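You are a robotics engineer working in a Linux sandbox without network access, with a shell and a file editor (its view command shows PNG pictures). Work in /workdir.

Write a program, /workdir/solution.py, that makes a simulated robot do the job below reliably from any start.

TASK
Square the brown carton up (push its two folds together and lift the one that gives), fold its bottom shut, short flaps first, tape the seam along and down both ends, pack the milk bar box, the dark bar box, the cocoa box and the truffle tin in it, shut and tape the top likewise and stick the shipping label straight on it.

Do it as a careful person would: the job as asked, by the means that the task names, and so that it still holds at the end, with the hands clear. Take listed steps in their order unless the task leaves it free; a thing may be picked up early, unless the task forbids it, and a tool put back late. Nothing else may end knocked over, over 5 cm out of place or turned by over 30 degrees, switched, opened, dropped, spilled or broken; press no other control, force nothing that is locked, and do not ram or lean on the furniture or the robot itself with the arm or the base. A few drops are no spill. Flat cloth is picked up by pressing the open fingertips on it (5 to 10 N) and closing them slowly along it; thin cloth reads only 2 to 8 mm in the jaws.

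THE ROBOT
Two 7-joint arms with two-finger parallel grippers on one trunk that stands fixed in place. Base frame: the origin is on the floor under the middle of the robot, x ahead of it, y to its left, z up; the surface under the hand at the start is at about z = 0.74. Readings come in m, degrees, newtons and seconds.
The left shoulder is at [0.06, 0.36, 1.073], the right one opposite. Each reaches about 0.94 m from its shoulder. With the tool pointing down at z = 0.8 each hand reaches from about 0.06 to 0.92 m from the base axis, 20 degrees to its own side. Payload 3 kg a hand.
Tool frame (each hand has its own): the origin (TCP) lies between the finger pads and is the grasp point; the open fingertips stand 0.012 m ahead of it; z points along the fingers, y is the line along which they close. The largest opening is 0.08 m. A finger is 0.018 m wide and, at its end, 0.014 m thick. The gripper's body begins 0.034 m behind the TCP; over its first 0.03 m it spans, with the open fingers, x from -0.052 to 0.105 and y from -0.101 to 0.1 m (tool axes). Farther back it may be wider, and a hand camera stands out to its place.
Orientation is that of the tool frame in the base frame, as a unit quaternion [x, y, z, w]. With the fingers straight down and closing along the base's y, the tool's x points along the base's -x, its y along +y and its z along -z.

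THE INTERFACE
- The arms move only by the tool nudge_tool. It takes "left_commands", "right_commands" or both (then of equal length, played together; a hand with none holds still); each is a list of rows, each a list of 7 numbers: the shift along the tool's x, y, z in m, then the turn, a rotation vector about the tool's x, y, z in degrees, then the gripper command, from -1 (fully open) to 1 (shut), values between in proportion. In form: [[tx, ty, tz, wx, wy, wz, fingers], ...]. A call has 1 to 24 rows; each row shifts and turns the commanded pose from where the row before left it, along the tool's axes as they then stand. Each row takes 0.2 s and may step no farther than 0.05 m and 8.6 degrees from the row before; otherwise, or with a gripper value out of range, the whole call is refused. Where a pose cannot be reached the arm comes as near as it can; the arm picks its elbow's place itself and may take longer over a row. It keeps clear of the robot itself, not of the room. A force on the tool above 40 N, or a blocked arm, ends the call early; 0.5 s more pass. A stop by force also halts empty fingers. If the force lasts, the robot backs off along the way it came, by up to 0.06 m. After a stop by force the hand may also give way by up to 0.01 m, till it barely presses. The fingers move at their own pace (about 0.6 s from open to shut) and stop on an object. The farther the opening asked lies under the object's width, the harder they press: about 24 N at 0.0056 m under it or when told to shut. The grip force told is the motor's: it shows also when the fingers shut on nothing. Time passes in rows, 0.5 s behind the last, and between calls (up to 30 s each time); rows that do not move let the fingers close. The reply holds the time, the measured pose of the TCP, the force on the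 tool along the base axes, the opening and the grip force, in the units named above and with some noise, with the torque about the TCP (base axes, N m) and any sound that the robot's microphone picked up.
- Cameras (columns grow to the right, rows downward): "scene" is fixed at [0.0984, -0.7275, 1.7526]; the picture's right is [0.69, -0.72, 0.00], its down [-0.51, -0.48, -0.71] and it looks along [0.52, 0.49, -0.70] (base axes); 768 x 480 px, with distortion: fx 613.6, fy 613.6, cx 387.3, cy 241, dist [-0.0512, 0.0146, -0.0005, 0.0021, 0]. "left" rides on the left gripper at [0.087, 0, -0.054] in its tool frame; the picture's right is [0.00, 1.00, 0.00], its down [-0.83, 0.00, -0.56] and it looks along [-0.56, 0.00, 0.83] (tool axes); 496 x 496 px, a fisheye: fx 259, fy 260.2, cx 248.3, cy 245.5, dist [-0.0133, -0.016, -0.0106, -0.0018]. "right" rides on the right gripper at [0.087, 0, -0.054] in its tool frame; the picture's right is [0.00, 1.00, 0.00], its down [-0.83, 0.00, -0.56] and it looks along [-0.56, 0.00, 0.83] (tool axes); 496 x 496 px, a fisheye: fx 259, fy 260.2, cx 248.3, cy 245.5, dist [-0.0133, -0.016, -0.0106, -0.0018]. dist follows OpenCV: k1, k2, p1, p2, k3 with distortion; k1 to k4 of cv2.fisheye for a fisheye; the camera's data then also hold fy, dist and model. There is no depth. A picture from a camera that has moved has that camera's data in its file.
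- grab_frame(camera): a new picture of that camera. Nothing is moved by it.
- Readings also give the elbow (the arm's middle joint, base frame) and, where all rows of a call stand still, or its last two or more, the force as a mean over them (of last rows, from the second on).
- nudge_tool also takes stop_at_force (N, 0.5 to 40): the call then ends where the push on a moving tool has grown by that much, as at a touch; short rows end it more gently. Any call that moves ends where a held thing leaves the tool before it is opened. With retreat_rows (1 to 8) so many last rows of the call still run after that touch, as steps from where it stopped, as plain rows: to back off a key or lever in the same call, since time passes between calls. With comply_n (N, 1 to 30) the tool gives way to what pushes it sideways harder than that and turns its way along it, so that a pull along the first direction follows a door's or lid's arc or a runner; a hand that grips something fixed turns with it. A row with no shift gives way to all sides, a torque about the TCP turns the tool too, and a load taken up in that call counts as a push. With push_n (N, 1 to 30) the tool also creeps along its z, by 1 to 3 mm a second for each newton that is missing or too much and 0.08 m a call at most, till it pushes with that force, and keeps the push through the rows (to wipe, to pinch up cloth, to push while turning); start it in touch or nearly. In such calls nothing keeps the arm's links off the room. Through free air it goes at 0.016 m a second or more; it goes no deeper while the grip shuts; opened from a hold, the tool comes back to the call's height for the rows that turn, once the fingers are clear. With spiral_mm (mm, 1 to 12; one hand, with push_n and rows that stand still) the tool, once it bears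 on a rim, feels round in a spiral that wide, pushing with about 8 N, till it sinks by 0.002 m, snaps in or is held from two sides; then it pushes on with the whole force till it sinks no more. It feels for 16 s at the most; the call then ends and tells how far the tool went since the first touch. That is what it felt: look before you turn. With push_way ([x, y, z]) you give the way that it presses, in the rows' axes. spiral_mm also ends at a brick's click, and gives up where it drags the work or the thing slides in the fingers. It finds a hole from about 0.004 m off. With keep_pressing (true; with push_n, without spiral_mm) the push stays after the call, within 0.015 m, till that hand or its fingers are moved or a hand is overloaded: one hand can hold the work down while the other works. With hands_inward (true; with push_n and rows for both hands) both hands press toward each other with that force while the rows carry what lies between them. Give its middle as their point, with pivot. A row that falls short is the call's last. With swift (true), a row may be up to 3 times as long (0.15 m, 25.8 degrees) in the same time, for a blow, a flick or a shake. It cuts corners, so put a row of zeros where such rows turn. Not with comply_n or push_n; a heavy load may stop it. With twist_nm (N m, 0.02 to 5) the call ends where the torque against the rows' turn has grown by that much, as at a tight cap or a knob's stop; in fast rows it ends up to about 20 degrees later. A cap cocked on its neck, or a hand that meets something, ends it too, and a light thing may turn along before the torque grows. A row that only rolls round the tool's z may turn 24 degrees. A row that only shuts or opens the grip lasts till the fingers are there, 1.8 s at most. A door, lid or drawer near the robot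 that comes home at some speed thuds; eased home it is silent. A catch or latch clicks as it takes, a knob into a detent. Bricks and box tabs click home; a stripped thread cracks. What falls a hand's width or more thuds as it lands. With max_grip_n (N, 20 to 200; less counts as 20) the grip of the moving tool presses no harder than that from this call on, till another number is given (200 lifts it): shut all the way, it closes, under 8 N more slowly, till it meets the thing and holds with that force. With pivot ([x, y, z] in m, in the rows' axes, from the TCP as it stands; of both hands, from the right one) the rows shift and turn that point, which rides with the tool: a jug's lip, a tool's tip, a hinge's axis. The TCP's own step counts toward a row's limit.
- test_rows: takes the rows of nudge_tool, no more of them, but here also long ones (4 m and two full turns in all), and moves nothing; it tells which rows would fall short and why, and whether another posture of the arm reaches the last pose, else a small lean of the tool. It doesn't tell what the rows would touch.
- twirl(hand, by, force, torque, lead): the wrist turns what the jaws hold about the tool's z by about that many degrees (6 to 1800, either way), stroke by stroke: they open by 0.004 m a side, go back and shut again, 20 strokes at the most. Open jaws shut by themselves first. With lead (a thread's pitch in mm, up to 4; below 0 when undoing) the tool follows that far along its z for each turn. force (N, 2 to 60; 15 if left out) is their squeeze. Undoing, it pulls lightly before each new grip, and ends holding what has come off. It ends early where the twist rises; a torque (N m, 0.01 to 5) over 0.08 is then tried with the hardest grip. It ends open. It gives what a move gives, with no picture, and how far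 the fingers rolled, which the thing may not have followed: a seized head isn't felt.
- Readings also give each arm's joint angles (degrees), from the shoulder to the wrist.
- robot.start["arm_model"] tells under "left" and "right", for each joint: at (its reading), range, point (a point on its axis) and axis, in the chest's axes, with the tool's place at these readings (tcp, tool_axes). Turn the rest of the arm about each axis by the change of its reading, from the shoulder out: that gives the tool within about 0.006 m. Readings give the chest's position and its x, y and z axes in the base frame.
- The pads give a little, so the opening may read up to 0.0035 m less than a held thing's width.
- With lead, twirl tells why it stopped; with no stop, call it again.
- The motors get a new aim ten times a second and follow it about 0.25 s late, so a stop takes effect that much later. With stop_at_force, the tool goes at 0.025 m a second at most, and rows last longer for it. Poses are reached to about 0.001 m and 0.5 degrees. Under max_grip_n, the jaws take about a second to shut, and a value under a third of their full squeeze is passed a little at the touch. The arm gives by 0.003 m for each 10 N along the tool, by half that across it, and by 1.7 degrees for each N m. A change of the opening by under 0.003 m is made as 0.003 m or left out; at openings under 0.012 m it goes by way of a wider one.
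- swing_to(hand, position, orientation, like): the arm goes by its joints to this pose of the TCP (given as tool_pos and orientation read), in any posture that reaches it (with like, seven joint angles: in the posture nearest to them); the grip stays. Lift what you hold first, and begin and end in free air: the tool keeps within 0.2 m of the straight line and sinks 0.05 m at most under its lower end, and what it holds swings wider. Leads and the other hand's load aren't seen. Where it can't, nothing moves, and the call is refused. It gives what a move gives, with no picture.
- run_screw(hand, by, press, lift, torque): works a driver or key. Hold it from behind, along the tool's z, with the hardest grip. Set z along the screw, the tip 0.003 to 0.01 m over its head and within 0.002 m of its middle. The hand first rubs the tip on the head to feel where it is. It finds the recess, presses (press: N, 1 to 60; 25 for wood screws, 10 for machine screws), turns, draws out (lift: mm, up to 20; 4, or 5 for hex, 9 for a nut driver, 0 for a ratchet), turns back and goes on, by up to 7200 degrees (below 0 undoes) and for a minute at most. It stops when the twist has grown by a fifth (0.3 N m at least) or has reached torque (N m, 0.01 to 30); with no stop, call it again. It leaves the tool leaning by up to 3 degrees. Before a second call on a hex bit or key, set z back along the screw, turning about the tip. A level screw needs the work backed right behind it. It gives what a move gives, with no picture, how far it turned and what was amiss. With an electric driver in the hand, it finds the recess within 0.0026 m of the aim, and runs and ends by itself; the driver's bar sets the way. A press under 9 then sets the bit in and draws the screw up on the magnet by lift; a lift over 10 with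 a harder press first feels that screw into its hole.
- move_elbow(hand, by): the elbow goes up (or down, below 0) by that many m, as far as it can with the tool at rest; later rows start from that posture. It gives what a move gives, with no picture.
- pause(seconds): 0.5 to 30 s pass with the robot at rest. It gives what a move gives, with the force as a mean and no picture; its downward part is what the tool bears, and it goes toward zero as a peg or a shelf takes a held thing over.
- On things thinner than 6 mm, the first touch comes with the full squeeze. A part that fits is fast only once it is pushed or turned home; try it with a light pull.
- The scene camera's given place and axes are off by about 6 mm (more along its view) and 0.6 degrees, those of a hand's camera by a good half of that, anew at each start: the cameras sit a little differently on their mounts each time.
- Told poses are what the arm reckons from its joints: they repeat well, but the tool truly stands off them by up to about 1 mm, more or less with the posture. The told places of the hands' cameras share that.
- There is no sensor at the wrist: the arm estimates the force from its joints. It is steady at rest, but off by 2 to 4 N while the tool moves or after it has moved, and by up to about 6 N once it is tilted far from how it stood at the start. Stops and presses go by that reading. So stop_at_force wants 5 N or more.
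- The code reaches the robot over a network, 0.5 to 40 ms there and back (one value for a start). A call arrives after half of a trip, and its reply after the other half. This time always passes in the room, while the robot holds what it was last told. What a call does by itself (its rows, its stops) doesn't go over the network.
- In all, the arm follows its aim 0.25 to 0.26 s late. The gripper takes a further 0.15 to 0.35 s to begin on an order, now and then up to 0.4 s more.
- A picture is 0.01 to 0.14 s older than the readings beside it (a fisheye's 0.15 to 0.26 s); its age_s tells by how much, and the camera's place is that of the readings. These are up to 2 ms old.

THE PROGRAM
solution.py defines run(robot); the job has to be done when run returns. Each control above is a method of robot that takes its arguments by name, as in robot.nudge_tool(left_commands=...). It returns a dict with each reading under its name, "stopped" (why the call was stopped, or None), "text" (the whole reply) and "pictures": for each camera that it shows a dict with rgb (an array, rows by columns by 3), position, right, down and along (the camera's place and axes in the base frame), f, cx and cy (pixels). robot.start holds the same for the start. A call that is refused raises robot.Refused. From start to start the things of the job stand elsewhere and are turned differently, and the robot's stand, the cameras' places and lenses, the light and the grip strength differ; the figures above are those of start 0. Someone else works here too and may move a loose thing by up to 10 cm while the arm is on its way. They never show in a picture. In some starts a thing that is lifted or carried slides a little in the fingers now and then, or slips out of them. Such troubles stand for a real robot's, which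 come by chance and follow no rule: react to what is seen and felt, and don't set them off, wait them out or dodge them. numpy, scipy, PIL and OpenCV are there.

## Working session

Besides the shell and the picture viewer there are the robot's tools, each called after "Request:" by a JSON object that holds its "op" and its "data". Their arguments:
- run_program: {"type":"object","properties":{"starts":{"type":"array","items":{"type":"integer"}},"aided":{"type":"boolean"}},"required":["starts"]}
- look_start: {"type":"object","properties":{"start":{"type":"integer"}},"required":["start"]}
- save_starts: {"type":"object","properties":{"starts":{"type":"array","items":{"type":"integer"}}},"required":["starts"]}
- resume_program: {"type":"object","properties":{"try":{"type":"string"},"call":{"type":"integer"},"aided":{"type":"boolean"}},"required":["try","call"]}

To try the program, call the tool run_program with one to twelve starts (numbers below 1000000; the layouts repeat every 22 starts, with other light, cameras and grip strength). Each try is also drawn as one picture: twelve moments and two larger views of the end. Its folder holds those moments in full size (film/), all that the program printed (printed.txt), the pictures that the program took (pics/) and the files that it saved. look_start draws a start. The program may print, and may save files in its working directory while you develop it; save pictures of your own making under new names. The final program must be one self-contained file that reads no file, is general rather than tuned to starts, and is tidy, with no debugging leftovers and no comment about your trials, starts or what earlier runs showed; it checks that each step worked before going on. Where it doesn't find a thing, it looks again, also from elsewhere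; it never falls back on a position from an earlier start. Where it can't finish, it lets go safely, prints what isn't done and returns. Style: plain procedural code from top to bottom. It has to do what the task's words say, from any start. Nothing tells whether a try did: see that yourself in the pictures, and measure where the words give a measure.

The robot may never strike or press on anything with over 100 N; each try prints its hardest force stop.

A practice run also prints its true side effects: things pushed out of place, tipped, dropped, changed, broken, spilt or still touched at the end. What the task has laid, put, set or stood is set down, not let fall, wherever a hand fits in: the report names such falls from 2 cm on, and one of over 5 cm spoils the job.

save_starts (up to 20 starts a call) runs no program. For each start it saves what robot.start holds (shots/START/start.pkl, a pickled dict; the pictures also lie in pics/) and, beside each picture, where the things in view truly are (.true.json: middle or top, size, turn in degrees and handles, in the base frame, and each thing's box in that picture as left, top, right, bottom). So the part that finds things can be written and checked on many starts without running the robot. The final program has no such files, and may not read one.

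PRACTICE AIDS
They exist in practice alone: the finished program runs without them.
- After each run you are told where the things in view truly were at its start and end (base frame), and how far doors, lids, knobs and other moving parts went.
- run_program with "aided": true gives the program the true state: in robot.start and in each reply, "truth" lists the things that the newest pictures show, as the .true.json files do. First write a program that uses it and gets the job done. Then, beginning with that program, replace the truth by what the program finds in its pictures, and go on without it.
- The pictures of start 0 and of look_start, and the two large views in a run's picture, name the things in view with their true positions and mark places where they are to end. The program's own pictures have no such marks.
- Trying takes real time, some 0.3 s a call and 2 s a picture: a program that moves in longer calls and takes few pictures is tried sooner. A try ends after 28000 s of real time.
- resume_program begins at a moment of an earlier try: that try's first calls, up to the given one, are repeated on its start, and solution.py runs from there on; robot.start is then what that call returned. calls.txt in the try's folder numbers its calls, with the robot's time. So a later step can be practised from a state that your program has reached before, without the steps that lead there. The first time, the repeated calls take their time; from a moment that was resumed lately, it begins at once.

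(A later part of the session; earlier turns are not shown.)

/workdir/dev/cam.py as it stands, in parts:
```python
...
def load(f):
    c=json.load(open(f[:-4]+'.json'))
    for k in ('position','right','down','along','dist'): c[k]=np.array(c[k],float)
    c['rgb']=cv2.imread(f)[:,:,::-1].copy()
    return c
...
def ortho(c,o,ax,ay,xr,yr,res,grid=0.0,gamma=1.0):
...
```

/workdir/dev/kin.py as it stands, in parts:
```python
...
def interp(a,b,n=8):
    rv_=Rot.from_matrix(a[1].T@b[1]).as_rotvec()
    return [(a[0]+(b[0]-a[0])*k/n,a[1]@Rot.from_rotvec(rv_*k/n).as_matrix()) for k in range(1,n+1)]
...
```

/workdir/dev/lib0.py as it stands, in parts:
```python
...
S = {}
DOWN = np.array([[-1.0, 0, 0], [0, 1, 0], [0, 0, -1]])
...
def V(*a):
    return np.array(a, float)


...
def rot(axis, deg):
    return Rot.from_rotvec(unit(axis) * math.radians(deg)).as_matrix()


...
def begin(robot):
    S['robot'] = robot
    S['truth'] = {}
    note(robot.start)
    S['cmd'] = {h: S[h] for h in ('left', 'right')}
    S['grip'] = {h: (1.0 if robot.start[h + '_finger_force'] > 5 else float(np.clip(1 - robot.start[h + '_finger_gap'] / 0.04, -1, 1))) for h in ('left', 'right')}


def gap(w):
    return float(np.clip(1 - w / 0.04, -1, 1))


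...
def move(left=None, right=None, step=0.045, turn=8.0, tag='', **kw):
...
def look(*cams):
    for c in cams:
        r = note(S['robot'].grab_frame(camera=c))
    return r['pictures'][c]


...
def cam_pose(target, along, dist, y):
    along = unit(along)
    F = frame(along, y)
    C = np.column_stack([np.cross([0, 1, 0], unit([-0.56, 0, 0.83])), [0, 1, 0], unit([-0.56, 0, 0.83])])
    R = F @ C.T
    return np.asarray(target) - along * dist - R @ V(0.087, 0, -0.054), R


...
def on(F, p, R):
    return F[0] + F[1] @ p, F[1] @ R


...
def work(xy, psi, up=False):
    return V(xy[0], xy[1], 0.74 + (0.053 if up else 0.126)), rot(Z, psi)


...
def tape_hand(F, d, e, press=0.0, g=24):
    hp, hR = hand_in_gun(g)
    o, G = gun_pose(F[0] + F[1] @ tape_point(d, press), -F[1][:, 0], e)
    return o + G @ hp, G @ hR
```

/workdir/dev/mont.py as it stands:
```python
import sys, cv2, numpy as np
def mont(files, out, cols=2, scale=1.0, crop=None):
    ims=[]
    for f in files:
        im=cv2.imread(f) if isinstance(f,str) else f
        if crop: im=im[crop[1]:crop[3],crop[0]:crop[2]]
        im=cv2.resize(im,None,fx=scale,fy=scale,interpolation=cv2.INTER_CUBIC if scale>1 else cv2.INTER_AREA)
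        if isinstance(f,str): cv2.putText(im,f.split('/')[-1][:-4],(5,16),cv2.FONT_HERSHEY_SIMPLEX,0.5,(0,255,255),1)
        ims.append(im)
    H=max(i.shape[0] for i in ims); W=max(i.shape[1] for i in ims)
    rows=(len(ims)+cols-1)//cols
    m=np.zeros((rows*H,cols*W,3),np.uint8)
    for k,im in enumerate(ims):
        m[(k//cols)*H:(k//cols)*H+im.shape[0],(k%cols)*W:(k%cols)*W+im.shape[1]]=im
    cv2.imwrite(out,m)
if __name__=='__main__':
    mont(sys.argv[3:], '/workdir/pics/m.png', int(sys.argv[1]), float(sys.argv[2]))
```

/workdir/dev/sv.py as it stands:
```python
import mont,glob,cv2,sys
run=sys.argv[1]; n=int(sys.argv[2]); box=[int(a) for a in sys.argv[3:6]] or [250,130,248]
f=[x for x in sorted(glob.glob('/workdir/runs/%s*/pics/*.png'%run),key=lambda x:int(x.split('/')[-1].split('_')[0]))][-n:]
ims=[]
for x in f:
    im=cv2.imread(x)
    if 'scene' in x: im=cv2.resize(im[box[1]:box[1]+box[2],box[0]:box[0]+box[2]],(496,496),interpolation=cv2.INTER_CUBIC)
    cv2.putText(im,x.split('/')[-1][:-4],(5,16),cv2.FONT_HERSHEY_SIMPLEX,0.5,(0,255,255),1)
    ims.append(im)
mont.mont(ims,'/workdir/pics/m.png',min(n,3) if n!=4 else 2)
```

View /workdir/start0/pics/000_scene.png

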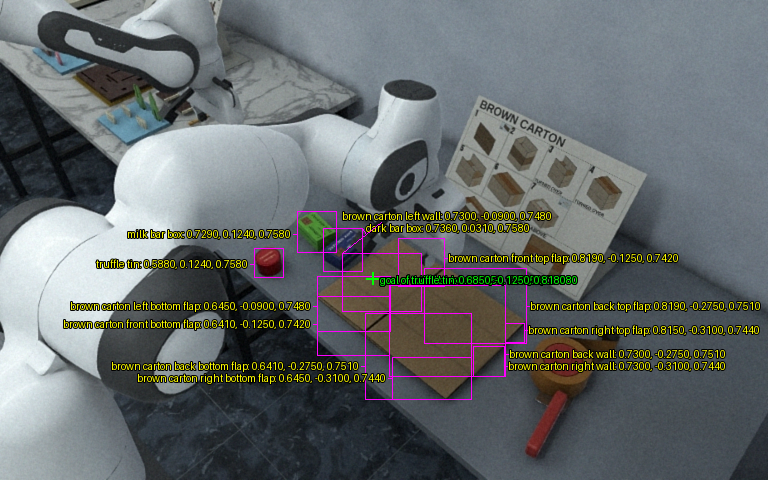

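```bash
cd /workdir; tail -5 runs/030_start11/calls.txt | cut -c1-200; echo; grep -n -i -A40 "where the things" runs/030_start11/printed.txt | head -5; ls runs/030_start11; cat runs/033_start11/printed.txt | head -40; python3 -c "
import json
d=json.load(open('shots/11/pics/000_scene.true.json'))
for t in (d if isinstance(d,list) else d.get('things',d)): print(t)
" | cut -c1-330
```

```text
154 214.7 s nudge_tool
155 214.7 s grab_frame
156 217.1 s swing_to
157 217.1 s grab_frame
158 217.1 s grab_frame

calls.txt
film
film.png
pics
printed.txt
solution.py
0.002 t=161.0 right [ 0.7812 -0.2548  1.0598] F [-0.6  0.2 -5.8] T [ 0.07 -0.5  -0.4 ] gap 0.0221 [-2, 26, 0, 97, 80, 61, -123] 
   dev [ 1.2 -0.  -0.1] [ 0.2  -0.19 -0.14]
0.003 t=165.1 right [ 0.7804 -0.2543  1.0605] F [ 0.1 -0.2 -5.5] T [ 0.04 -0.57 -0.24] gap 0.0221 [-2, 26, 0, 97, 79, 60, -123] 
   dev [1.3 0.2 0.6] [ 0.22 -0.33 -0.23]
0.004 t=169.2 right [ 0.7796 -0.2537  1.0602] F [-0.3  0.1 -7.2] T [ 0.22 -0.66 -0.45] gap 0.0221 [-1, 26, -2, 97, 80, 61, -123] 
   dev [1.3 0.4 0.3] [ 0.01 -0.57 -0.09]
0.005 t=173.6 right [ 0.7785 -0.2539  1.0607] F [ 2.2  1.  -5.2] T [-0.04 -0.48 -0.22] gap 0.0221 [-2, 26, -1, 98, 80, 61, -124] 
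   dev [ 1.4 -0.1  0.8] [ 0.11 -0.76 -0.21]
0.006 t=178.0 right [ 0.778  -0.2535  1.0606] F [ 0.6 -0.2 -4.9] T [-0.16 -0.54 -0.36] gap 0.0221 [-2, 26, 0, 98, 80, 60, -124] 
   dev [1.8 0.1 0.7] [ 0.06 -0.84 -0.26]
0.006 t=183.0 right [ 0.7782 -0.2534  1.0784] F [ 0.9 -0.7 -5.4] T [ 0.01 -0.7  -0.27] gap 0.0221 [-2, 24, 0, 97, 79, 60, -122] 
   dev [1.9 0.2 0.5] [ 0.06 -0.84 -0.26]
0.009 t=183.7 right [ 0.776  -0.2529  1.0789] F [ 1.9  0.  -4.8] T [-0.07 -0.84 -0.29] gap 0.0221 [-2, 24, 0, 98, 79, 60, -122] 
   dev [ 2.7 -0.   1. ] [ 0.13 -1.19 -0.3 ]
0.012 t=184.4 right [ 0.7734 -0.2519  1.079 ] F [ 1.9  0.7 -4.4] T [-0.16 -0.77 -0.36] gap 0.0224 [-2, 24, 0, 99, 79, 60, -123] 
   dev [2.9 0.  1.1] [ 0.14 -1.28 -0.17]
0.016 t=185.1 right [ 0.7695 -0.2505  1.0792] F [ 2.7 -0.1 -5.1] T [ 0.05 -0.88 -0.3 ] gap 0.0227 [-2, 23, 1, 100, 79, 60, -123] 
   dev [ 2.8 -0.   1.3] [ 0.2  -1.36 -0.33]
0.02 t=185.8 right [ 0.7655 -0.2488  1.0789] F [ 2.4  0.1 -5.9] T [-0.04 -1.09 -0.22] gap 0.0230 [-2, 22, 1, 101, 80, 60, -123] 
   dev [2.4 0.2 1. ] [ 0.2  -1.36 -0.33]
0.03 t=186.9 right [ 0.7568 -0.246   1.0793] F [ 1.6  0.3 -5.1] T [-0.02 -1.03 -0.43] gap 0.0240 [-2, 21, 1, 103, 80, 59, -124] 
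   dev [ 3.3 -0.1  1.4] [ 0.19 -1.54 -0.34]
0.01 t=188.4 right [ 0.7741 -0.2523  1.0783] F [-0.4  1.4 -4.2] T [-0.12 -0.27 -0.22] gap 0.0227 [-3, 24, 1, 98, 79, 61, -122] 
   dev [ 1.7 -0.1  0.4] [ 0.14 -0.27 -0.2 ]
-0.01 t=189.9 right [ 0.7928 -0.2582  1.0771] F [-3.4  1.4 -5.5] T [ 0.17 -0.09 -0.38] gap 0.0221 [-1, 28, -2, 93, 78, 63, -120] 
   dev [ 1.3  0.7 -0.8] [ 0.18  0.24 -0.05]
{'name': 'red tape gun', 'centre': [0.814, -0.265, 1.029], 'size': [0.307, 0.125, 0.058], 'yaw': -6.0, 'tilt': 91, 'foot_top_z': [0.869, 1.189], 'handles': [[0.788, -0.258, 1.12]]} [ 0.8107 -0.2655  1.0348]
{'name': 'brown carton', 'centre': [0.724, -0.2, 0.742], 'size': [0.22, 0.101, 0.004], 'yaw': -84.0, 'tilt': 0, 'foot_top_z': [0.74, 0.743]}
{'name': 'milk bar box', 'centre': [0.609, 0.029, 0.758], 'size': [0.09, 0.052, 0.036], 'yaw': 110.0, 'tilt': 0, 'foot_top_z': [0.74, 0.776], 'box': [295, 199, 328, 240]}
{'name': 'brown carton inside', 'top': [0.679, -0.204, 0.818], 'size': [0.208, 0.138], 'yaw': -84.0}
{'name': 'dark bar box', 'centre': [0.73, 0.03, 0.758], 'size': [0.09, 0.052, 0.036], 'yaw': 166.0, 'tilt': 0, 'foot_top_z': [0.74, 0.776], 'box': [337, 198, 375, 222]}
{'name': 'cocoa box', 'centre': [0.711, 0.191, 0.758], 'size': [0.09, 0.052, 0.036], 'yaw': 106.0, 'tilt': 0, 'foot_top_z': [0.74, 0.776], 'box': [322, 149, 354, 185]}
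{'name': 'truffle tin', 'centre': [0.608, 0.157, 0.758], 'size': [0.057, 0.057, 0.037], 'yaw': -12.0, 'tilt': 0, 'foot_top_z': [0.74, 0.777], 'box': [291, 170, 314, 195]}
{'name': 'shipping label', 'centre': [0.909, 0.049, 0.815], 'size': [0.076, 0.114, 0.0], 'yaw': -90.0, 'tilt': 0, 'foot_top_z': [0.814, 0.816], 'box': [398, 162, 449, 193]}
{'name': 'brown carton back bottom flap', 'centre': [0.65, -0.358, 0.751], 'handles': [[0.624, -0.396, 0.751]], 'moves': 'turns', 'axis': [0.1, -1.0, 0.0], 'pivot': [0.688, -0.354, 0.751], 'now': 0.0, 'shut_open': [90.0, 0.0], 'box': [325, 313, 392, 422]}
{'name': 'brown carton back wall', 'centre': [0.739, -0.349, 0.751], 'moves': 'turns', 'axis': [-1.0, -0.1, 0.0], 'pivot': [0.749, -0.458, 0.749], 'now': 178.0, 'shut_open': [90.0, 0.0], 'box': [358, 298, 441, 410]}
{'name': 'brown carton front bottom flap', 'centre': [0.635, -0.208, 0.742], 'handles': [[0.602, -0.176, 0.742]], 'moves': 'turns', 'axis': [-0.1, 1.0, 0.0], 'pivot': [0.673, -0.205, 0.742], 'now': 0.0, 'shut_open': [90.0, 0.0], 'box': [323, 311, 358, 323]}
{'name': 'brown carton left bottom flap', 'centre': [0.636, -0.173, 0.748], 'handles': [[0.609, -0.2, 0.749]], 'moves': 'turns', 'axis': [0.1, -0.99, 0.03], 'pivot': [0.674, -0.169, 0.748], 'now': 0.0, 'shut_open': [90.0, 0.0], 'box': [318, 259, 359, 322]}
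{'name': 'brown carton left wall', 'centre': [0.72, -0.165, 0.748], 'moves': 'turns', 'axis': [-1.0, -0.1, 0.0], 'pivot': [0.728, -0.239, 0.749], 'now': 2.0, 'shut_open': [90.0, 0.0], 'box': [341, 247, 400, 311]}
{'name': 'brown carton back top flap', 'centre': [0.827, -0.34, 0.751], 'handles': [[0.857, -0.337, 0.751]], 'moves': 'turns', 'axis': [-0.1, 1.0, 0.0], 'pivot': [0.789, -0.344, 0.751], 'now': 0.0, 'shut_open': [90.0, 0.0], 'box': [402, 289, 475, 391]}
{'name': 'brown carton front top flap', 'centre': [0.812, -0.191, 0.742], 'handles': [[0.842, -0.188, 0.742]], 'moves': 'turns', 'axis': [0.1, -1.0, 0.0], 'pivot': [0.774, -0.195, 0.742], 'now': 0.0, 'shut_open': [90.0, 0.0], 'box': [401, 240, 432, 299]}
{'name': 'brown carton left top flap', 'centre': [0.805, -0.156, 0.748], 'handles': [[0.834, -0.153, 0.748]], 'moves': 'turns', 'axis': [-0.1, 0.99, -0.03], 'pivot': [0.767, -0.16, 0.748], 'now': 0.0, 'shut_open': [90.0, 0.0], 'box': [379, 239, 431, 298]}
{'name': 'red tape gun', 'centre': [0.819, -0.595, 0.769], 'size': [0.307, 0.125, 0.058], 'yaw': -14.0, 'tilt': 0, 'foot_top_z': [0.74, 0.798], 'handles': [[0.725, -0.59, 0.769]], 'box': [390, 423, 572, 492]}
```

```bash
cd /workdir/dev; ls ../runs/033_start11/pics | grep png; cat > /tmp/a.py <<'E'
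import sys; sys.path.insert(0,'/workdir/dev')
import cam, mont, glob, numpy as np
from lib0 import *
F = work(V(0.650, -0.207), -20)
ims=[]
for f in sorted(glob.glob('/workdir/runs/033_start11/pics/*right.png'))[-6:]:
    c=cam.load(f)
    ims.append(cam.ortho(c,F[0]+F[1]@V(0.1136,0,0),F[1][:,1],Z,(-0.1,0.1),(-0.08,0.08),0.0006,0.0,0.5))
mont.mont(ims,'/workdir/pics/m.png',3)
E
python3 /tmp/a.py
```

```text
149_scene.png
153_right.png
157_right.png
162_right.png
166_right.png
171_right.png
181_right.png
```

View /workdir/pics/m.png

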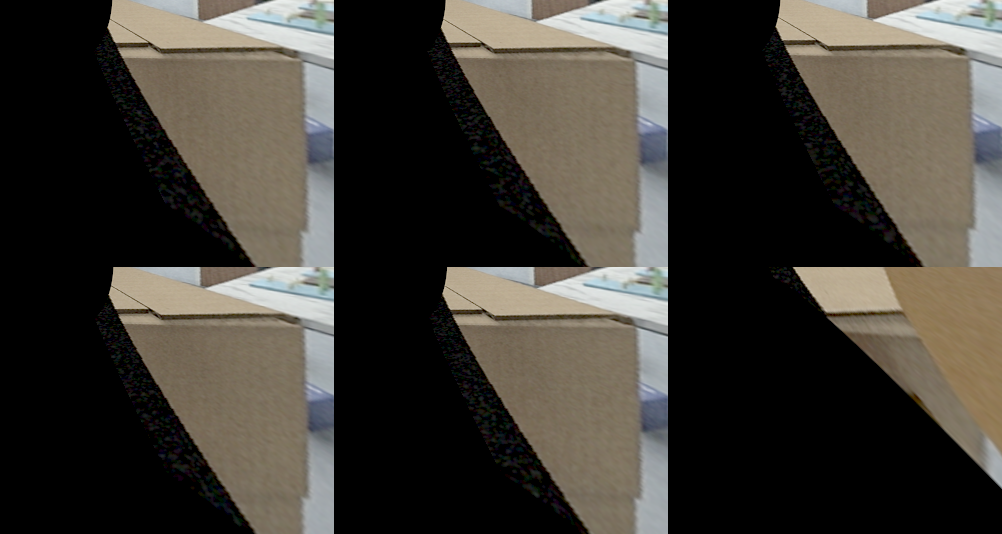

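```bash
cd /workdir; cat runs/029_start11/printed.txt | cut -c1-200; tail -22 runs/029_start11/calls.txt | tr '\n' ';'
```

```text
up t=175 |l 0.565 -0.176 0.945 F[0, -1, 1] g30.4 |r 0.703 -0.226 1.122 F[0, 0, 3] g22.1
 KB=90 KW=92 FB=90 FT=1 LB=90 LT=-0 LW=88 RB=90 ([0.622, -0.279, 0.866], -19.0, 90) F [0, -1, 1] [0, 0, 3] g 30.4 22.1
side t=180 |l 0.640 -0.137 0.933 F[-10, 7, 26] g59.5 |r 0.703 -0.226 1.122 F[-2, 0, 1] g21.8
 KB=90 KW=92 FB=90 LB=90 LT=-0 LW=88 RB=90 RW=88 ([0.619, -0.285, 0.866], -19.0, 90) F [-10, 7, 26] [-2, 0, 1] g 59.5 21.8
0.13 t=183.0 right [ 0.6265 -0.2     1.1195] F [-0.9  0.2  8.2] T [-0.11 -0.63 -0.18] gap 0.0221 [2, -4, 4, 130, 90, 50, -139] 
0.18 t=185.9 right [ 0.5378 -0.1671  1.1038] F [-1.8  0.4  3. ] T [-0.09 -0.65 -0.16] gap 0.0227 [6, -18, 8, 147, 106, 43, -161] 
0.23 t=188.8 right [ 0.4529 -0.136   1.0808] F [-0.6 -0.5  0.6] T [ 0.04 -0.59 -0.14] gap 0.0224 [11, -30, 14, 160, 128, 38, -185] 
 KB=90 KT=-4 KW=93 FB=90 FT=6 LT=-0 LW=87 RB=90 RW=87 ([0.619, -0.286, 0.866], -19.0, 90) F [-7, 5, 26] [-1, 0, 1] g 59.8 22.4
 t=191.7 right [ 0.4202 -0.1243  1.053 ] F [-4.3  1.7 -3.7] T [ 0.35  0.67 -0.1 ] gap 0.0221 [11, -32, 19, 165, 138, 40, -193] 
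0.295 t=193.2 right [ 0.42   -0.1252  1.0327] F [-3.5  2.1 -2.2] T [ 0.29  0.65 -0.16] gap 0.0221 [10, -29, 20, 166, 141, 43, -198] 
0.315 t=194.7 right [ 0.4201 -0.1247  1.013 ] F [-3.7  2.6 -4.1] T [ 0.3   0.36 -0.2 ] gap 0.0221 [8, -26, 21, 166, 143, 46, -202] 
 KB=90 KT=-4 KW=93 FB=90 FT=6 LT=-0 LW=87 RB=90 RW=87 ([0.62, -0.286, 0.866], -19.0, 90) F [-6, 5, 26] [-4, 3, -4] g 59.8 22.1
48 t=196 |l 0.641 -0.138 0.933 F[-6, 6, 26] g59.8 |r 0.440 -0.132 1.029 F[-5, 4, -5] g22.1
    >> heard: snap
48 t=196.0 right [ 0.4401 -0.1317  1.0289] F [-4.7  4.1 -5.2] T [ 0.3   0.59 -0.35] gap 0.0221 [10, -24, 15, 163, 133, 42, -189] 
 KB=90 KT=-4 KW=93 FB=90 FT=6 LT=-0 LW=87 RB=90 RW=87 ([0.62, -0.286, 0.866], -19.0, 90) F [-6, 6, 26] [-5, 4, -5] g 59.8 22.1
56 t=198 |l 0.641 -0.138 0.933 F[-6, 5, 26] g59.8 |r 0.461 -0.139 1.041 F[-8, 3, -3] g22.4
56 t=197.5 right [ 0.4613 -0.139   1.0414] F [-7.5  2.6 -2.6] T [ 0.34  0.59 -0.36] gap 0.0224 [10, -23, 12, 159, 123, 42, -175] 
 KB=90 KT=-4 KW=93 FB=90 FT=6 LT=-0 LW=88 RB=90 RW=87 ([0.62, -0.286, 0.866], -19.0, 90) F [-6, 5, 26] [-8, 3, -3] g 59.8 22.4
64 t=199 |l 0.641 -0.138 0.933 F[-4, 4, 25] g59.8 |r 0.484 -0.146 1.053 F[-11, 5, 4] g23.4
64 t=198.8 right [ 0.4844 -0.1459  1.0528] F [-11.    4.6   3.5] T [ 0.55  0.57 -0.24] gap 0.0234 [9, -20, 9, 155, 113, 43, -161] 
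 KB=90 KT=-4 KW=92 FB=90 FT=6 LT=-0 LW=88 RB=90 RW=88 ([0.62, -0.286, 0.866], -19.0, 90) F [-4, 4, 25] [-11, 5, 4] g 59.8 23.4
72 t=200 |l 0.641 -0.138 0.933 F[-3, 1, 24] g59.8 |r 0.508 -0.155 1.060 F[-12, 5, 10] g25.0
72 t=200.2 right [ 0.5084 -0.155   1.0603] F [-12.3   5.3   9.7] T [ 0.54  0.51 -0.45] gap 0.0250 [8, -16, 7, 150, 104, 46, -149] 
 KB=90 KT=-4 KW=92 FB=90 FT=6 LT=-0 LW=88 RB=90 RW=88 ([0.62, -0.287, 0.866], -19.0, 90) F [-3, 1, 24] [-12, 5, 10] g 59.8 25.0
129 174.3 s nudge_tool;130 175.4 s nudge_tool;131 175.4 s grab_frame;132 179.2 s nudge_tool;133 180.3 s nudge_tool;134 180.3 s grab_frame;135 183.0 s nudge_tool;136 185.9 s nudge_tool;137 188.8 s nudge_tool;138 188.8 s grab_frame;139 191.7 s nudge_tool;140 193.2 s nudge_tool;141 194.7 s nudge_tool;142 194.7 s grab_frame;143 196.0 s nudge_tool;144 196.0 s grab_frame;145 197.5 s nudge_tool;146 197.5 s grab_frame;147 198.8 s nudge_tool;148 198.8 s grab_frame;149 200.2 s nudge_tool;150 200.2 s grab_frame;
```

```bash
cd /workdir/dev; cat >> lib0.py <<'E'


def dev(h, F, tag=''):
    p, R = S['cmd'][h]
    r = S['last']
    extra = [l[:60] for l in r['text'].split('\n') if l.startswith('heard')]
    print(tag, 'dp', np.round(F[1].T @ (S[h][0] - p) * 1000, 1), 'dr', np.round(F[1].T @ Rot.from_matrix(S[h][1] @ R.T).as_rotvec() * 57.3, 2), 'F', np.round(F[1].T @ np.array(r[h + '_force']), 1), 'g %.1f/%.0f' % (r[h + '_finger_gap'] * 1e3, r[h + '_finger_force']), extra, r['stopped'] or '')
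E
cat > e29.py <<'E'

def run(robot):
    begin(robot)
    F = work(V(0.646, -0.2115), -19)
    E = 36
    pr = lambda d: np.interp(d, [0.24, 0.25, 0.265], [0.003, 0, 0])
    move(right=[tape_hand(F, d, E, press=pr(d)) for d in np.linspace(0.235, 0.27, 12)], tag=None); dev('right', F, 'corner')
    for p in (-0.003, 0.003, 0.006, 0.009, 0.012):
        move(right=[tape_hand(F, 0.275, E, press=p)], step=0.003, tag=None); dev('right', F, p)
    for d in (0.285, 0.296, 0.307, 0.318):
        move(right=[tape_hand(F, d, E, press=p)], step=0.004, tag=None); dev('right', F, d)
    for e in (40, 43, 46, 49, 52):
        r = move(right=[tape_hand(F, d, e, press=0.008)], turn=2, tag=None); dev('right', F, e)
        if 'snap' in r['text']: break
    p, R = tape_hand(F, d, e, press=-0.015)
    move(right=[(p, R), (p + Z * 0.10, R), (p + V(0.1, -0.25, 0.1), R)], step=0.03, tag='off')
    p, R = cam_pose(F[0] + F[1] @ V(-0.113, 0, 0.02), F[1] @ V(1, -0.1, -0.6), 0.17, Y)
    move(left=[(S['left'][0] + V(0, 0.03, 0.03), S['left'][1]), (V(0.55, 0.0, 1.0), DOWN), (p, R)], tag='look'); look('left')
E
cat lib0.py e29.py > ../solution.py
```

```text
(no output)
```

Request:
{"op": "resume_program", "data": {"try": "029_start11", "call": 138, "aided": true}}

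```text
start 11: the program ran to its end; ended at 213 s after 18 calls; force stops 0; side effects: pk gun is still touched; picture: runs/034_start11/film.png
truly, at the start (base frame, m): brown carton middle [0.724, -0.2, 0.742], turned -84.0 degrees; milk bar box middle [0.609, 0.029, 0.758], turned 110.0 degrees; brown carton inside top [0.679, -0.204, 0.818], turned -84.0 degrees; dark bar box middle [0.73, 0.03, 0.758], turned 166.0 degrees; cocoa box middle [0.711, 0.191, 0.758], turned 106.0 degrees; truffle tin middle [0.608, 0.157, 0.758], turned -12.0 degrees; shipping label middle [0.909, 0.049, 0.815], turned -90.0 degrees; brown carton back bottom flap middle [0.65, -0.358, 0.751], turned to 0.0 degrees (shut 90.0, open 0.0); brown carton back wall middle [0.739, -0.349, 0.751], turned to 178.0 degrees (shut 90.0, open 0.0); brown carton front bottom flap middle [0.635, -0.208, 0.742], turned to 0.0 degrees (shut 90.0, open 0.0); brown carton left bottom flap middle [0.636, -0.173, 0.748], turned to 0.0 degrees (shut 90.0, open 0.0); brown carton left wall middle [0.72, -0.165, 0.748], turned to 2.0 degrees (shut 90.0, open 0.0); brown carton back top flap middle [0.827, -0.34, 0.751], turned to 0.0 degrees (shut 90.0, open 0.0); brown carton front top flap middle [0.812, -0.191, 0.742], turned to 0.0 degrees (shut 90.0, open 0.0); brown carton left top flap middle [0.805, -0.156, 0.748], turned to 0.0 degrees (shut 90.0, open 0.0); red tape gun middle [0.819, -0.595, 0.769], turned -14.0 degrees
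truly, at the end (base frame, m): brown carton middle [0.62, -0.272, 0.866], turned -19.0 degrees; milk bar box middle [0.609, 0.029, 0.758], turned 110.0 degrees; brown carton inside top [0.645, -0.199, 0.911], turned -19.0 degrees; dark bar box middle [0.73, 0.03, 0.758], turned 166.0 degrees; cocoa box middle [0.711, 0.191, 0.758], turned 106.0 degrees; truffle tin middle [0.608, 0.157, 0.758], turned -12.0 degrees; shipping label middle [0.909, 0.049, 0.815], turned -90.0 degrees; red tape gun middle [0.57, -0.401, 1.102], turned -18.0 degrees; brown carton left bottom flap middle [0.578, -0.178, 0.913], turned to 89.9 degrees (shut 90.0, open 0.0); brown carton left wall middle [0.542, -0.164, 0.866], turned to 87.4 degrees (shut 90.0, open 0.0); brown carton front bottom flap middle [0.632, -0.236, 0.917], turned to 90.2 degrees (shut 90.0, open 0.0); brown carton back bottom flap middle [0.663, -0.165, 0.917], turned to 90.2 degrees (shut 90.0, open 0.0); brown carton left top flap middle [0.542, -0.164, 0.782], turned to -0.3 degrees (shut 90.0, open 0.0); brown carton back wall middle [0.676, -0.128, 0.866], turned to 92.6 degrees (shut 90.0, open 0.0); brown carton right bottom flap middle [0.718, -0.222, 0.913], turned to 89.9 degrees (shut 90.0, open 0.0); brown carton front top flap middle [0.62, -0.271, 0.778], turned to 1.2 degrees (shut 90.0, open 0.0)
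truly, parts that move: brown carton back bottom flap turns from 90 (shut) to 0 (open) degrees: 0 at the start, 0 to 90.3 on the way, 90.2 at the end; brown carton back wall turns from 90 (shut) to 0 (open) degrees: 178 at the start, 92.5 to 178 on the way, 92.6 at the end; brown carton front bottom flap turns from 90 (shut) to 0 (open) degrees: 0 at the start, 0 to 90.3 on the way, 90.2 at the end; brown carton left bottom flap turns from 90 (shut) to 0 (open) degrees: 0 at the start, 0 to 90 on the way, 89.9 at the end; brown carton left wall turns from 90 (shut) to 0 (open) degrees: 2 at the start, 2 to 87.5 on the way, 87.4 at the end; brown carton back top flap turns from 90 (shut) to 0 (open) degrees: 0 at the start, -3.9 to 0.6 on the way, 0.6 at the end; brown carton front top flap turns from 90 (shut) to 0 (open) degrees: 0 at the start, 0 to 1.2 on the way, 1.2 at the end; brown carton left top flap turns from 90 (shut) to 0 (open) degrees: 0 at the start, -0.3 to 0 on the way, -0.3 at the end
corner dp [-0.1  0.2 -0.3] dr [0.19 0.71 0.21] F [-1.7 -0.5 -3.5] g 21.8/23 ['heard: rip'] 
-0.003 dp [-0.6  0.3 -0.4] dr [ 0.25  0.21 -0.32] F [ 0.   0.2 -2.4] g 21.8/23 [] 
0.003 dp [-0.7  0.5 -0.6] dr [ 0.2   0.63 -0.26] F [-4.4  0.1 -6.2] g 22.1/23 [] 
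0.006 dp [-0.6  0.2 -1. ] dr [ 0.29  0.96 -0.31] F [-5.5 -0.1 -6.2] g 22.1/23 [] 
0.009 dp [-0.5  0.4 -0.7] dr [ 0.24  1.02 -0.19] F [-6.6  0.6 -5.5] g 22.7/23 [] 
0.012 dp [-0.9  0.2 -0.5] dr [ 0.29  1.11 -0.32] F [-6.6  2.  -5.3] g 23.0/22 [] 
0.285 dp [-1.  -0.  -0.4] dr [ 0.31  1.04 -0.24] F [-4.8 -0.8 -4.9] g 23.0/23 [] 
0.296 dp [-1.4  0.7 -0.1] dr [ 0.21  0.78 -0.26] F [-4.9 -0.8 -2.8] g 23.0/23 [] 
0.307 dp [-0.9  0.5 -0.7] dr [ 0.31  0.89 -0.24] F [-5.3  1.2 -3.9] g 23.0/23 [] 
0.318 dp [-1.2  0.6 -0.7] dr [ 0.25  0.72 -0.38] F [-5.3  0.5 -5. ] g 23.0/23 [] 
40 dp [ 0.2  0.8 -0.8] dr [ 0.06 -0.09 -0.31] F [-5.1  1.3 -5.1] g 23.0/23 [] 
43 dp [-0.2 -0.3 -1.1] dr [ 0.39  0.1  -0.26] F [-2.8 -0.3 -5.5] g 23.0/23 [] 
46 dp [ 0.2  0.4 -0.7] dr [0.07 0.43 0.1 ] F [-2.7  1.3 -4.5] g 23.0/23 [] 
49 dp [ 0.1  0.4 -0.5] dr [-0.05  0.19 -0.05] F [-2.4  1.2 -7.5] g 23.0/23 [] 
52 dp [-1.1  0.6 -0.3] dr [ 0.22  0.86 -0.19] F [-8.9  0.  -1.6] g 23.0/23 [] 
off t=209 |l 0.641 -0.137 0.933 F[-5, 5, 25] g59.8 |r 0.530 -0.388 1.131 F[-2, 2, -5] g22.7
    >> heard: snap
look t=213 |l 0.502 -0.147 0.948 F[-1, 1, 2] g60.2 |r 0.531 -0.387 1.131 F[-1, 1, -6] g22.7
```

```bash
cd /workdir/dev; python3 sv.py 034 1
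```

```text
(no output)
```

View /workdir/pics/m.png

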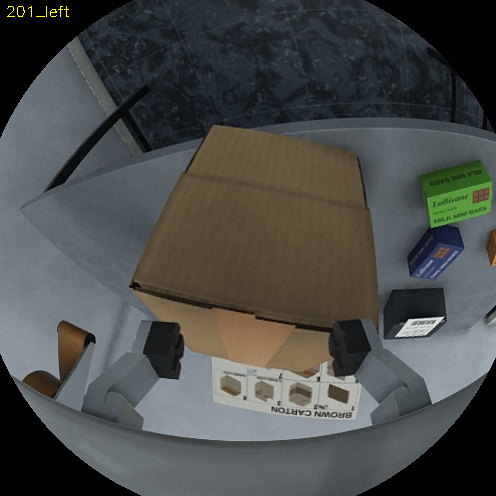

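```bash
cd /workdir/dev; ls ../runs/005_start11/pics ../runs/003_start11/pics ../runs/006_start8/pics ../runs/012_start11/pics | grep png | tr '\n' ' '; grep -l "gun" e[1-8].py; cat e3.py | head -30
```

```text
000_left.png 000_right.png 000_scene.png 002_right.png 004_right.png 006_right.png 010_right.png 014_left.png 015_right.png 016_scene.png 018_left.png 020_left.png 023_left.png 024_scene.png 026_left.png 027_right.png 029_left.png 032_left.png 034_left.png 035_scene.png 000_left.png 000_right.png 000_scene.png 003_left.png 006_left.png 009_left.png 011_left.png 014_left.png 016_left.png 019_left.png 000_left.png 000_right.png 000_scene.png 004_left.png 005_right.png 006_scene.png 010_scene.png 012_scene.png 014_scene.png 016_scene.png 017_left.png 018_right.png 020_scene.png 023_scene.png 000_left.png 000_right.png 000_scene.png 001_right.png 007_scene.png 008_right.png 014_scene.png 015_left.png 016_right.png e2.py
e3.py

def run(robot):
    begin(robot)
    T = S['truth']['red tape gun']
    print(T)
    c = V(*T['centre']); hd = V(*T['handles'][0])
    G = rot(Z, T['yaw'])
    nose = c + G @ V(0.135, -0.04, 0.025)
    for tgt, al, d, y in ((c, -Z, 0.22, Y), (nose, V(0, 0, -1), 0.115, -X), (nose, V(0.7, 0, -1), 0.11, Y), (nose, V(0.5, -0.7, -1), 0.11, V(1, 0.6, 0)), (nose, V(0.3, 0.7, -1), 0.11, V(-1, 0.4, 0)),
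                          (c + G @ V(-0.04, 0, 0.025), V(0, 0, -1), 0.13, -X), (c, V(0, 1, -0.6), 0.17, -X), (c, V(0, -1, -0.8), 0.17, X)):
        p, R = cam_pose(tgt, al, d, y)
        print(p)
        move(right=[(S['right'][0] * V(1, 1, 0) + V(-0.03, 0, 0.92), S['right'][1]), (V(p[0] - 0.03, p[1], 0.92), R), (p, R)], tag='cam')
        look('right')
```

```bash
cd /workdir/dev; python3 mont.py 3 0.85 ../runs/005_start11/pics/00[246]_right.png ../runs/005_start11/pics/010_right.png ../runs/012_start11/pics/015_left.png ../runs/005_start11/pics/026_left.png
```

```text
[ WARN:0@0.008] global loadsave.cpp:275 findDecoder imread_('../runs/005_start11/pics/00[246]_right.png'): can't open/read file: check file path/integrity
Traceback (most recent call last):
  File "/workdir/dev/mont.py", line 17, in <module>
    mont(sys.argv[3:], '/workdir/pics/m.png', int(sys.argv[1]), float(sys.argv[2]))
    ~~~~^^^^^^^^^^^^^^^^^^^^^^^^^^^^^^^^^^^^^^^^^^^^^^^^^^^^^^^^^^^^^^^^^^^^^^^^^^^
  File "/workdir/dev/mont.py", line 7, in mont
    im=cv2.resize(im,None,fx=scale,fy=scale,interpolation=cv2.INTER_CUBIC if scale>1 else cv2.INTER_AREA)
cv2.error: OpenCV(4.12.0) /io/opencv/modules/imgproc/src/resize.cpp:4208: error: (-215:Assertion failed) !ssize.empty() in function 'resize'
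```

View /workdir/pics/m.png

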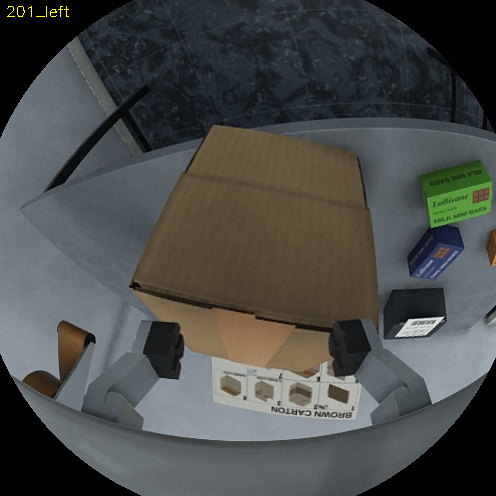

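```bash
cd /workdir/dev; for r in ../runs/00[2-6]*; do echo $r $(grep -c "nose" $r/solution.py) $(ls $r/pics | grep png | tr '\n' ' '); done; python3 mont.py 3 0.85 $(ls ../runs/004*/pics/*right.png | sed -n 2,7p)
```

```text
../runs/002_start0 0 000_left.png 000_right.png 000_scene.png 002_right.png 003_left.png 005_right.png 006_left.png 009_right.png 010_left.png 012_right.png 015_right.png 016_scene.png
../runs/003_start11 7 000_left.png 000_right.png 000_scene.png 002_right.png 004_right.png 006_right.png 010_right.png 014_left.png 015_right.png 016_scene.png 018_left.png 020_left.png 023_left.png 024_scene.png 026_left.png 027_right.png 029_left.png 032_left.png 034_left.png 035_scene.png
../runs/004_start6 2 000_left.png 000_right.png 000_scene.png 002_right.png 004_right.png 007_right.png 009_right.png 012_right.png 014_right.png 017_right.png 021_right.png
../runs/005_start11 0 000_left.png 000_right.png 000_scene.png 003_left.png 006_left.png 009_left.png 011_left.png 014_left.png 016_left.png 019_left.png
../runs/006_start8 0 000_left.png 000_right.png 000_scene.png 004_left.png 005_right.png 006_scene.png 010_scene.png 012_scene.png 014_scene.png 016_scene.png 017_left.png 018_right.png 020_scene.png 023_scene.png
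```

```bash
cd /workdir/dev; python3 mont.py 3 0.9 ../runs/004*/pics/00[479]_right.png ../runs/004*/pics/01[247]_right.png
```

```text
(no output)
```

View /workdir/pics/m.png

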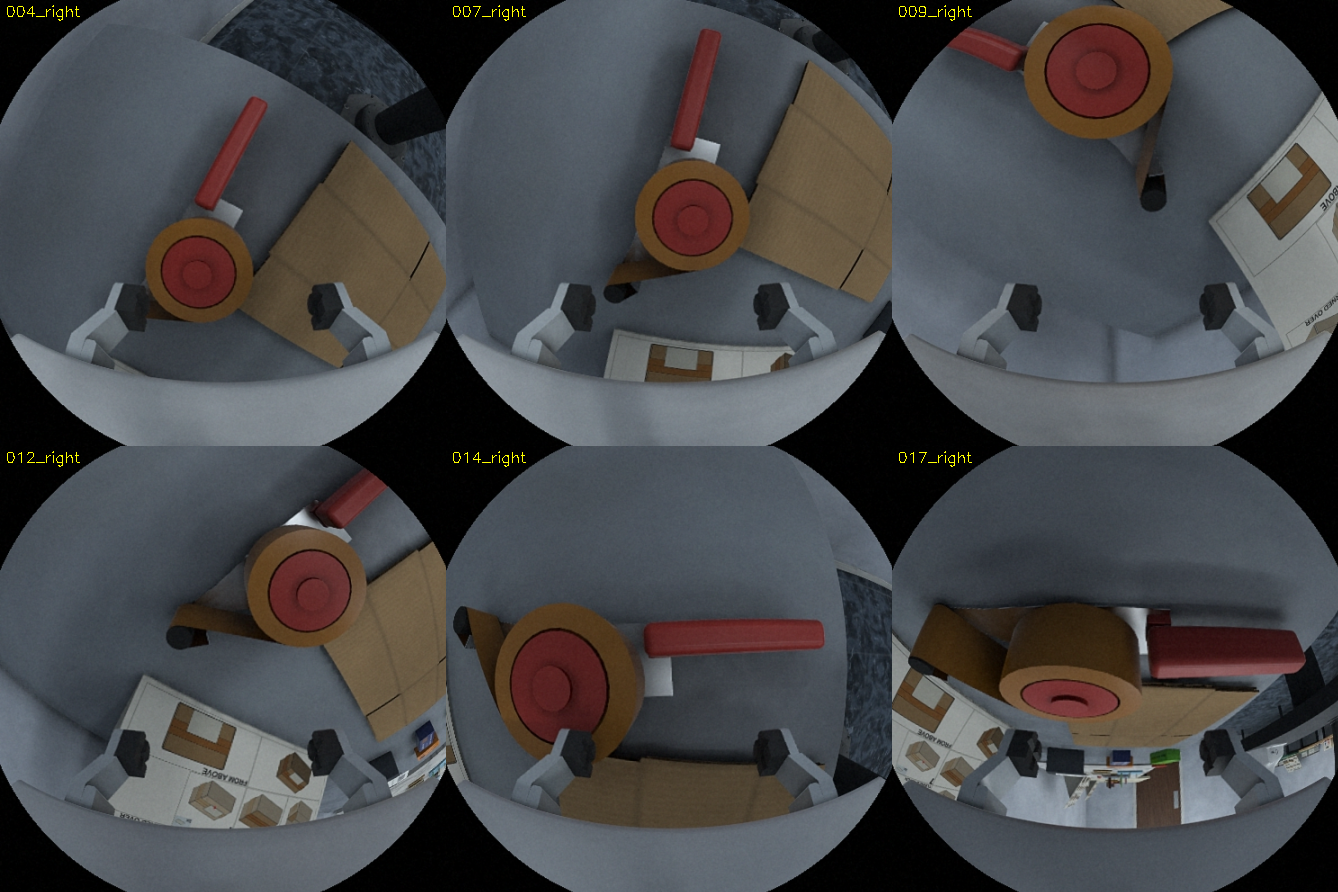

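```bash
cd /workdir/dev; head -3 ../runs/004*/printed.txt | cut -c1-250; cat > /tmp/a.py <<'E'
import sys; sys.path.insert(0,'/workdir/dev')
import cam, mont, glob, numpy as np, ast
from lib0 import *
T=ast.literal_eval(open(glob.glob('/workdir/runs/004*/printed.txt')[0]).readline())
G=rot(Z,T['yaw']); o=V(*T['centre'])
ims=[]
for n,z in (('007',0.025),('009',0.025),('012',0.025),('014',0.025),('009',-0.027),('012',-0.027)):
    c=cam.load(glob.glob('/workdir/runs/004*/pics/%s_right.png'%n)[0])
    ims.append(cam.ortho(c,o+Z*z,G[:,0],G[:,1],(0.06,0.18),(-0.08,0.02),0.0003,0.02,0.55))
mont.mont(ims,'/workdir/pics/m.png',3)
E
python3 /tmp/a.py
```

```text
{'name': 'red tape gun', 'centre': [0.76, -0.475, 0.769], 'size': [0.307, 0.125, 0.058], 'yaw': 3.0, 'tilt': 0, 'foot_top_z': [0.74, 0.798], 'handles': [[0.668, -0.496, 0.769]]}
[ 0.8019 -0.475   0.8956]
cam t=2.9 | l [0.4968 0.2593 1.082 ] F[ 0.1 -0.2 -0.1] gap 0.0799/0 | r [ 0.7485 -0.4381  0.9199] F[ 0.6 -2.   0.5] gap 0.0799/0
```

View /workdir/pics/m.png

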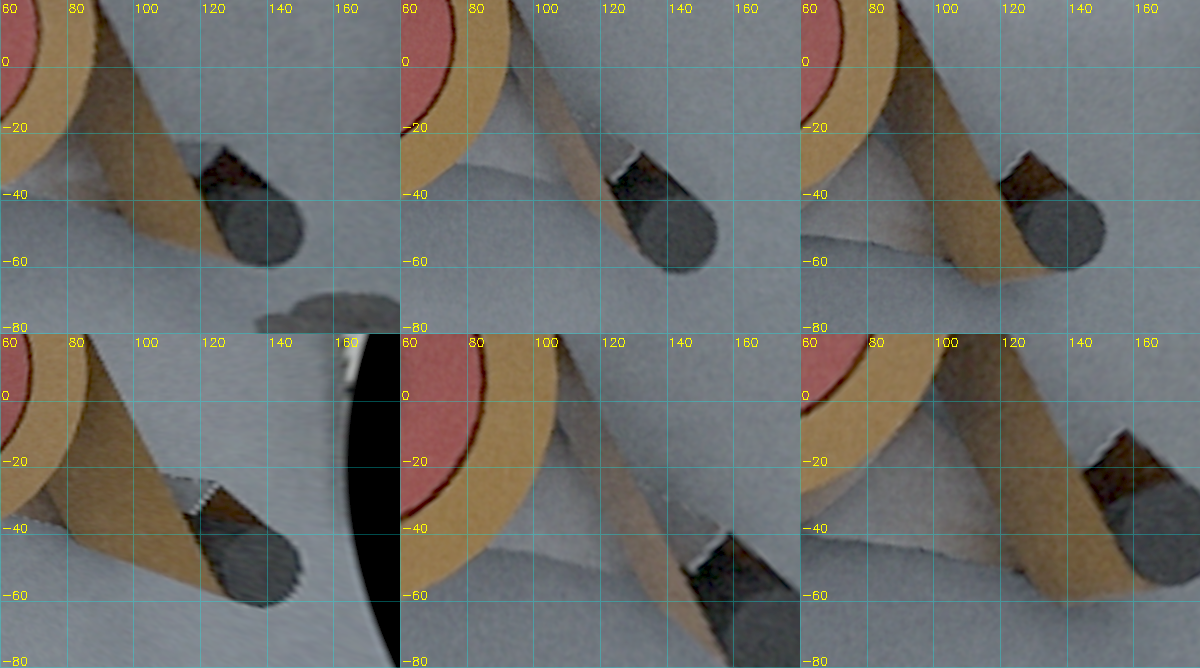

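```bash
cd /workdir/dev; cat > e30.py <<'E'

def run(robot):
    begin(robot)
    F = work(V(0.650, -0.207), -20)
    hold = lambda w: on(F, V(-0.08, 0, w) + rot(Y, -25) @ V(0, 0, 0.0158), rot(Y, -25) @ DOWN)
    S['grip']['left'] = gap(0.03)
    move(left=[hold(0.052), hold(0.047)], step=0.001, tag=None)
    E = 76
    move(right=[tape_hand(F, -0.052, E, press=-0.01)], tag=None); dev('right', F, 'free')
    for pr in (-0.002, 0, 0.001, 0.002, 0.003, 0.004, 0.005, 0.006):
        r = move(right=[tape_hand(F, -0.052, E, press=pr), tape_hand(F, -0.045, E, press=pr), tape_hand(F, -0.052, E, press=pr)], step=0.003, tag=None); dev('right', F, pr)
        if 'rip' in r['text']: break
    for d in np.arange(-0.046, 0.001, 0.006):
        move(right=[tape_hand(F, d, E, press=pr)], step=0.003, tag=None); dev('right', F, '%.3f' % d)
    move(right=[tape_hand(F, d, E, press=-0.02), tape_hand(F, -0.085, 84, press=-0.055)], step=0.02, tag='off'); look('right')
E
cat lib0.py e30.py > ../solution.py
```

```text
(no output)
```

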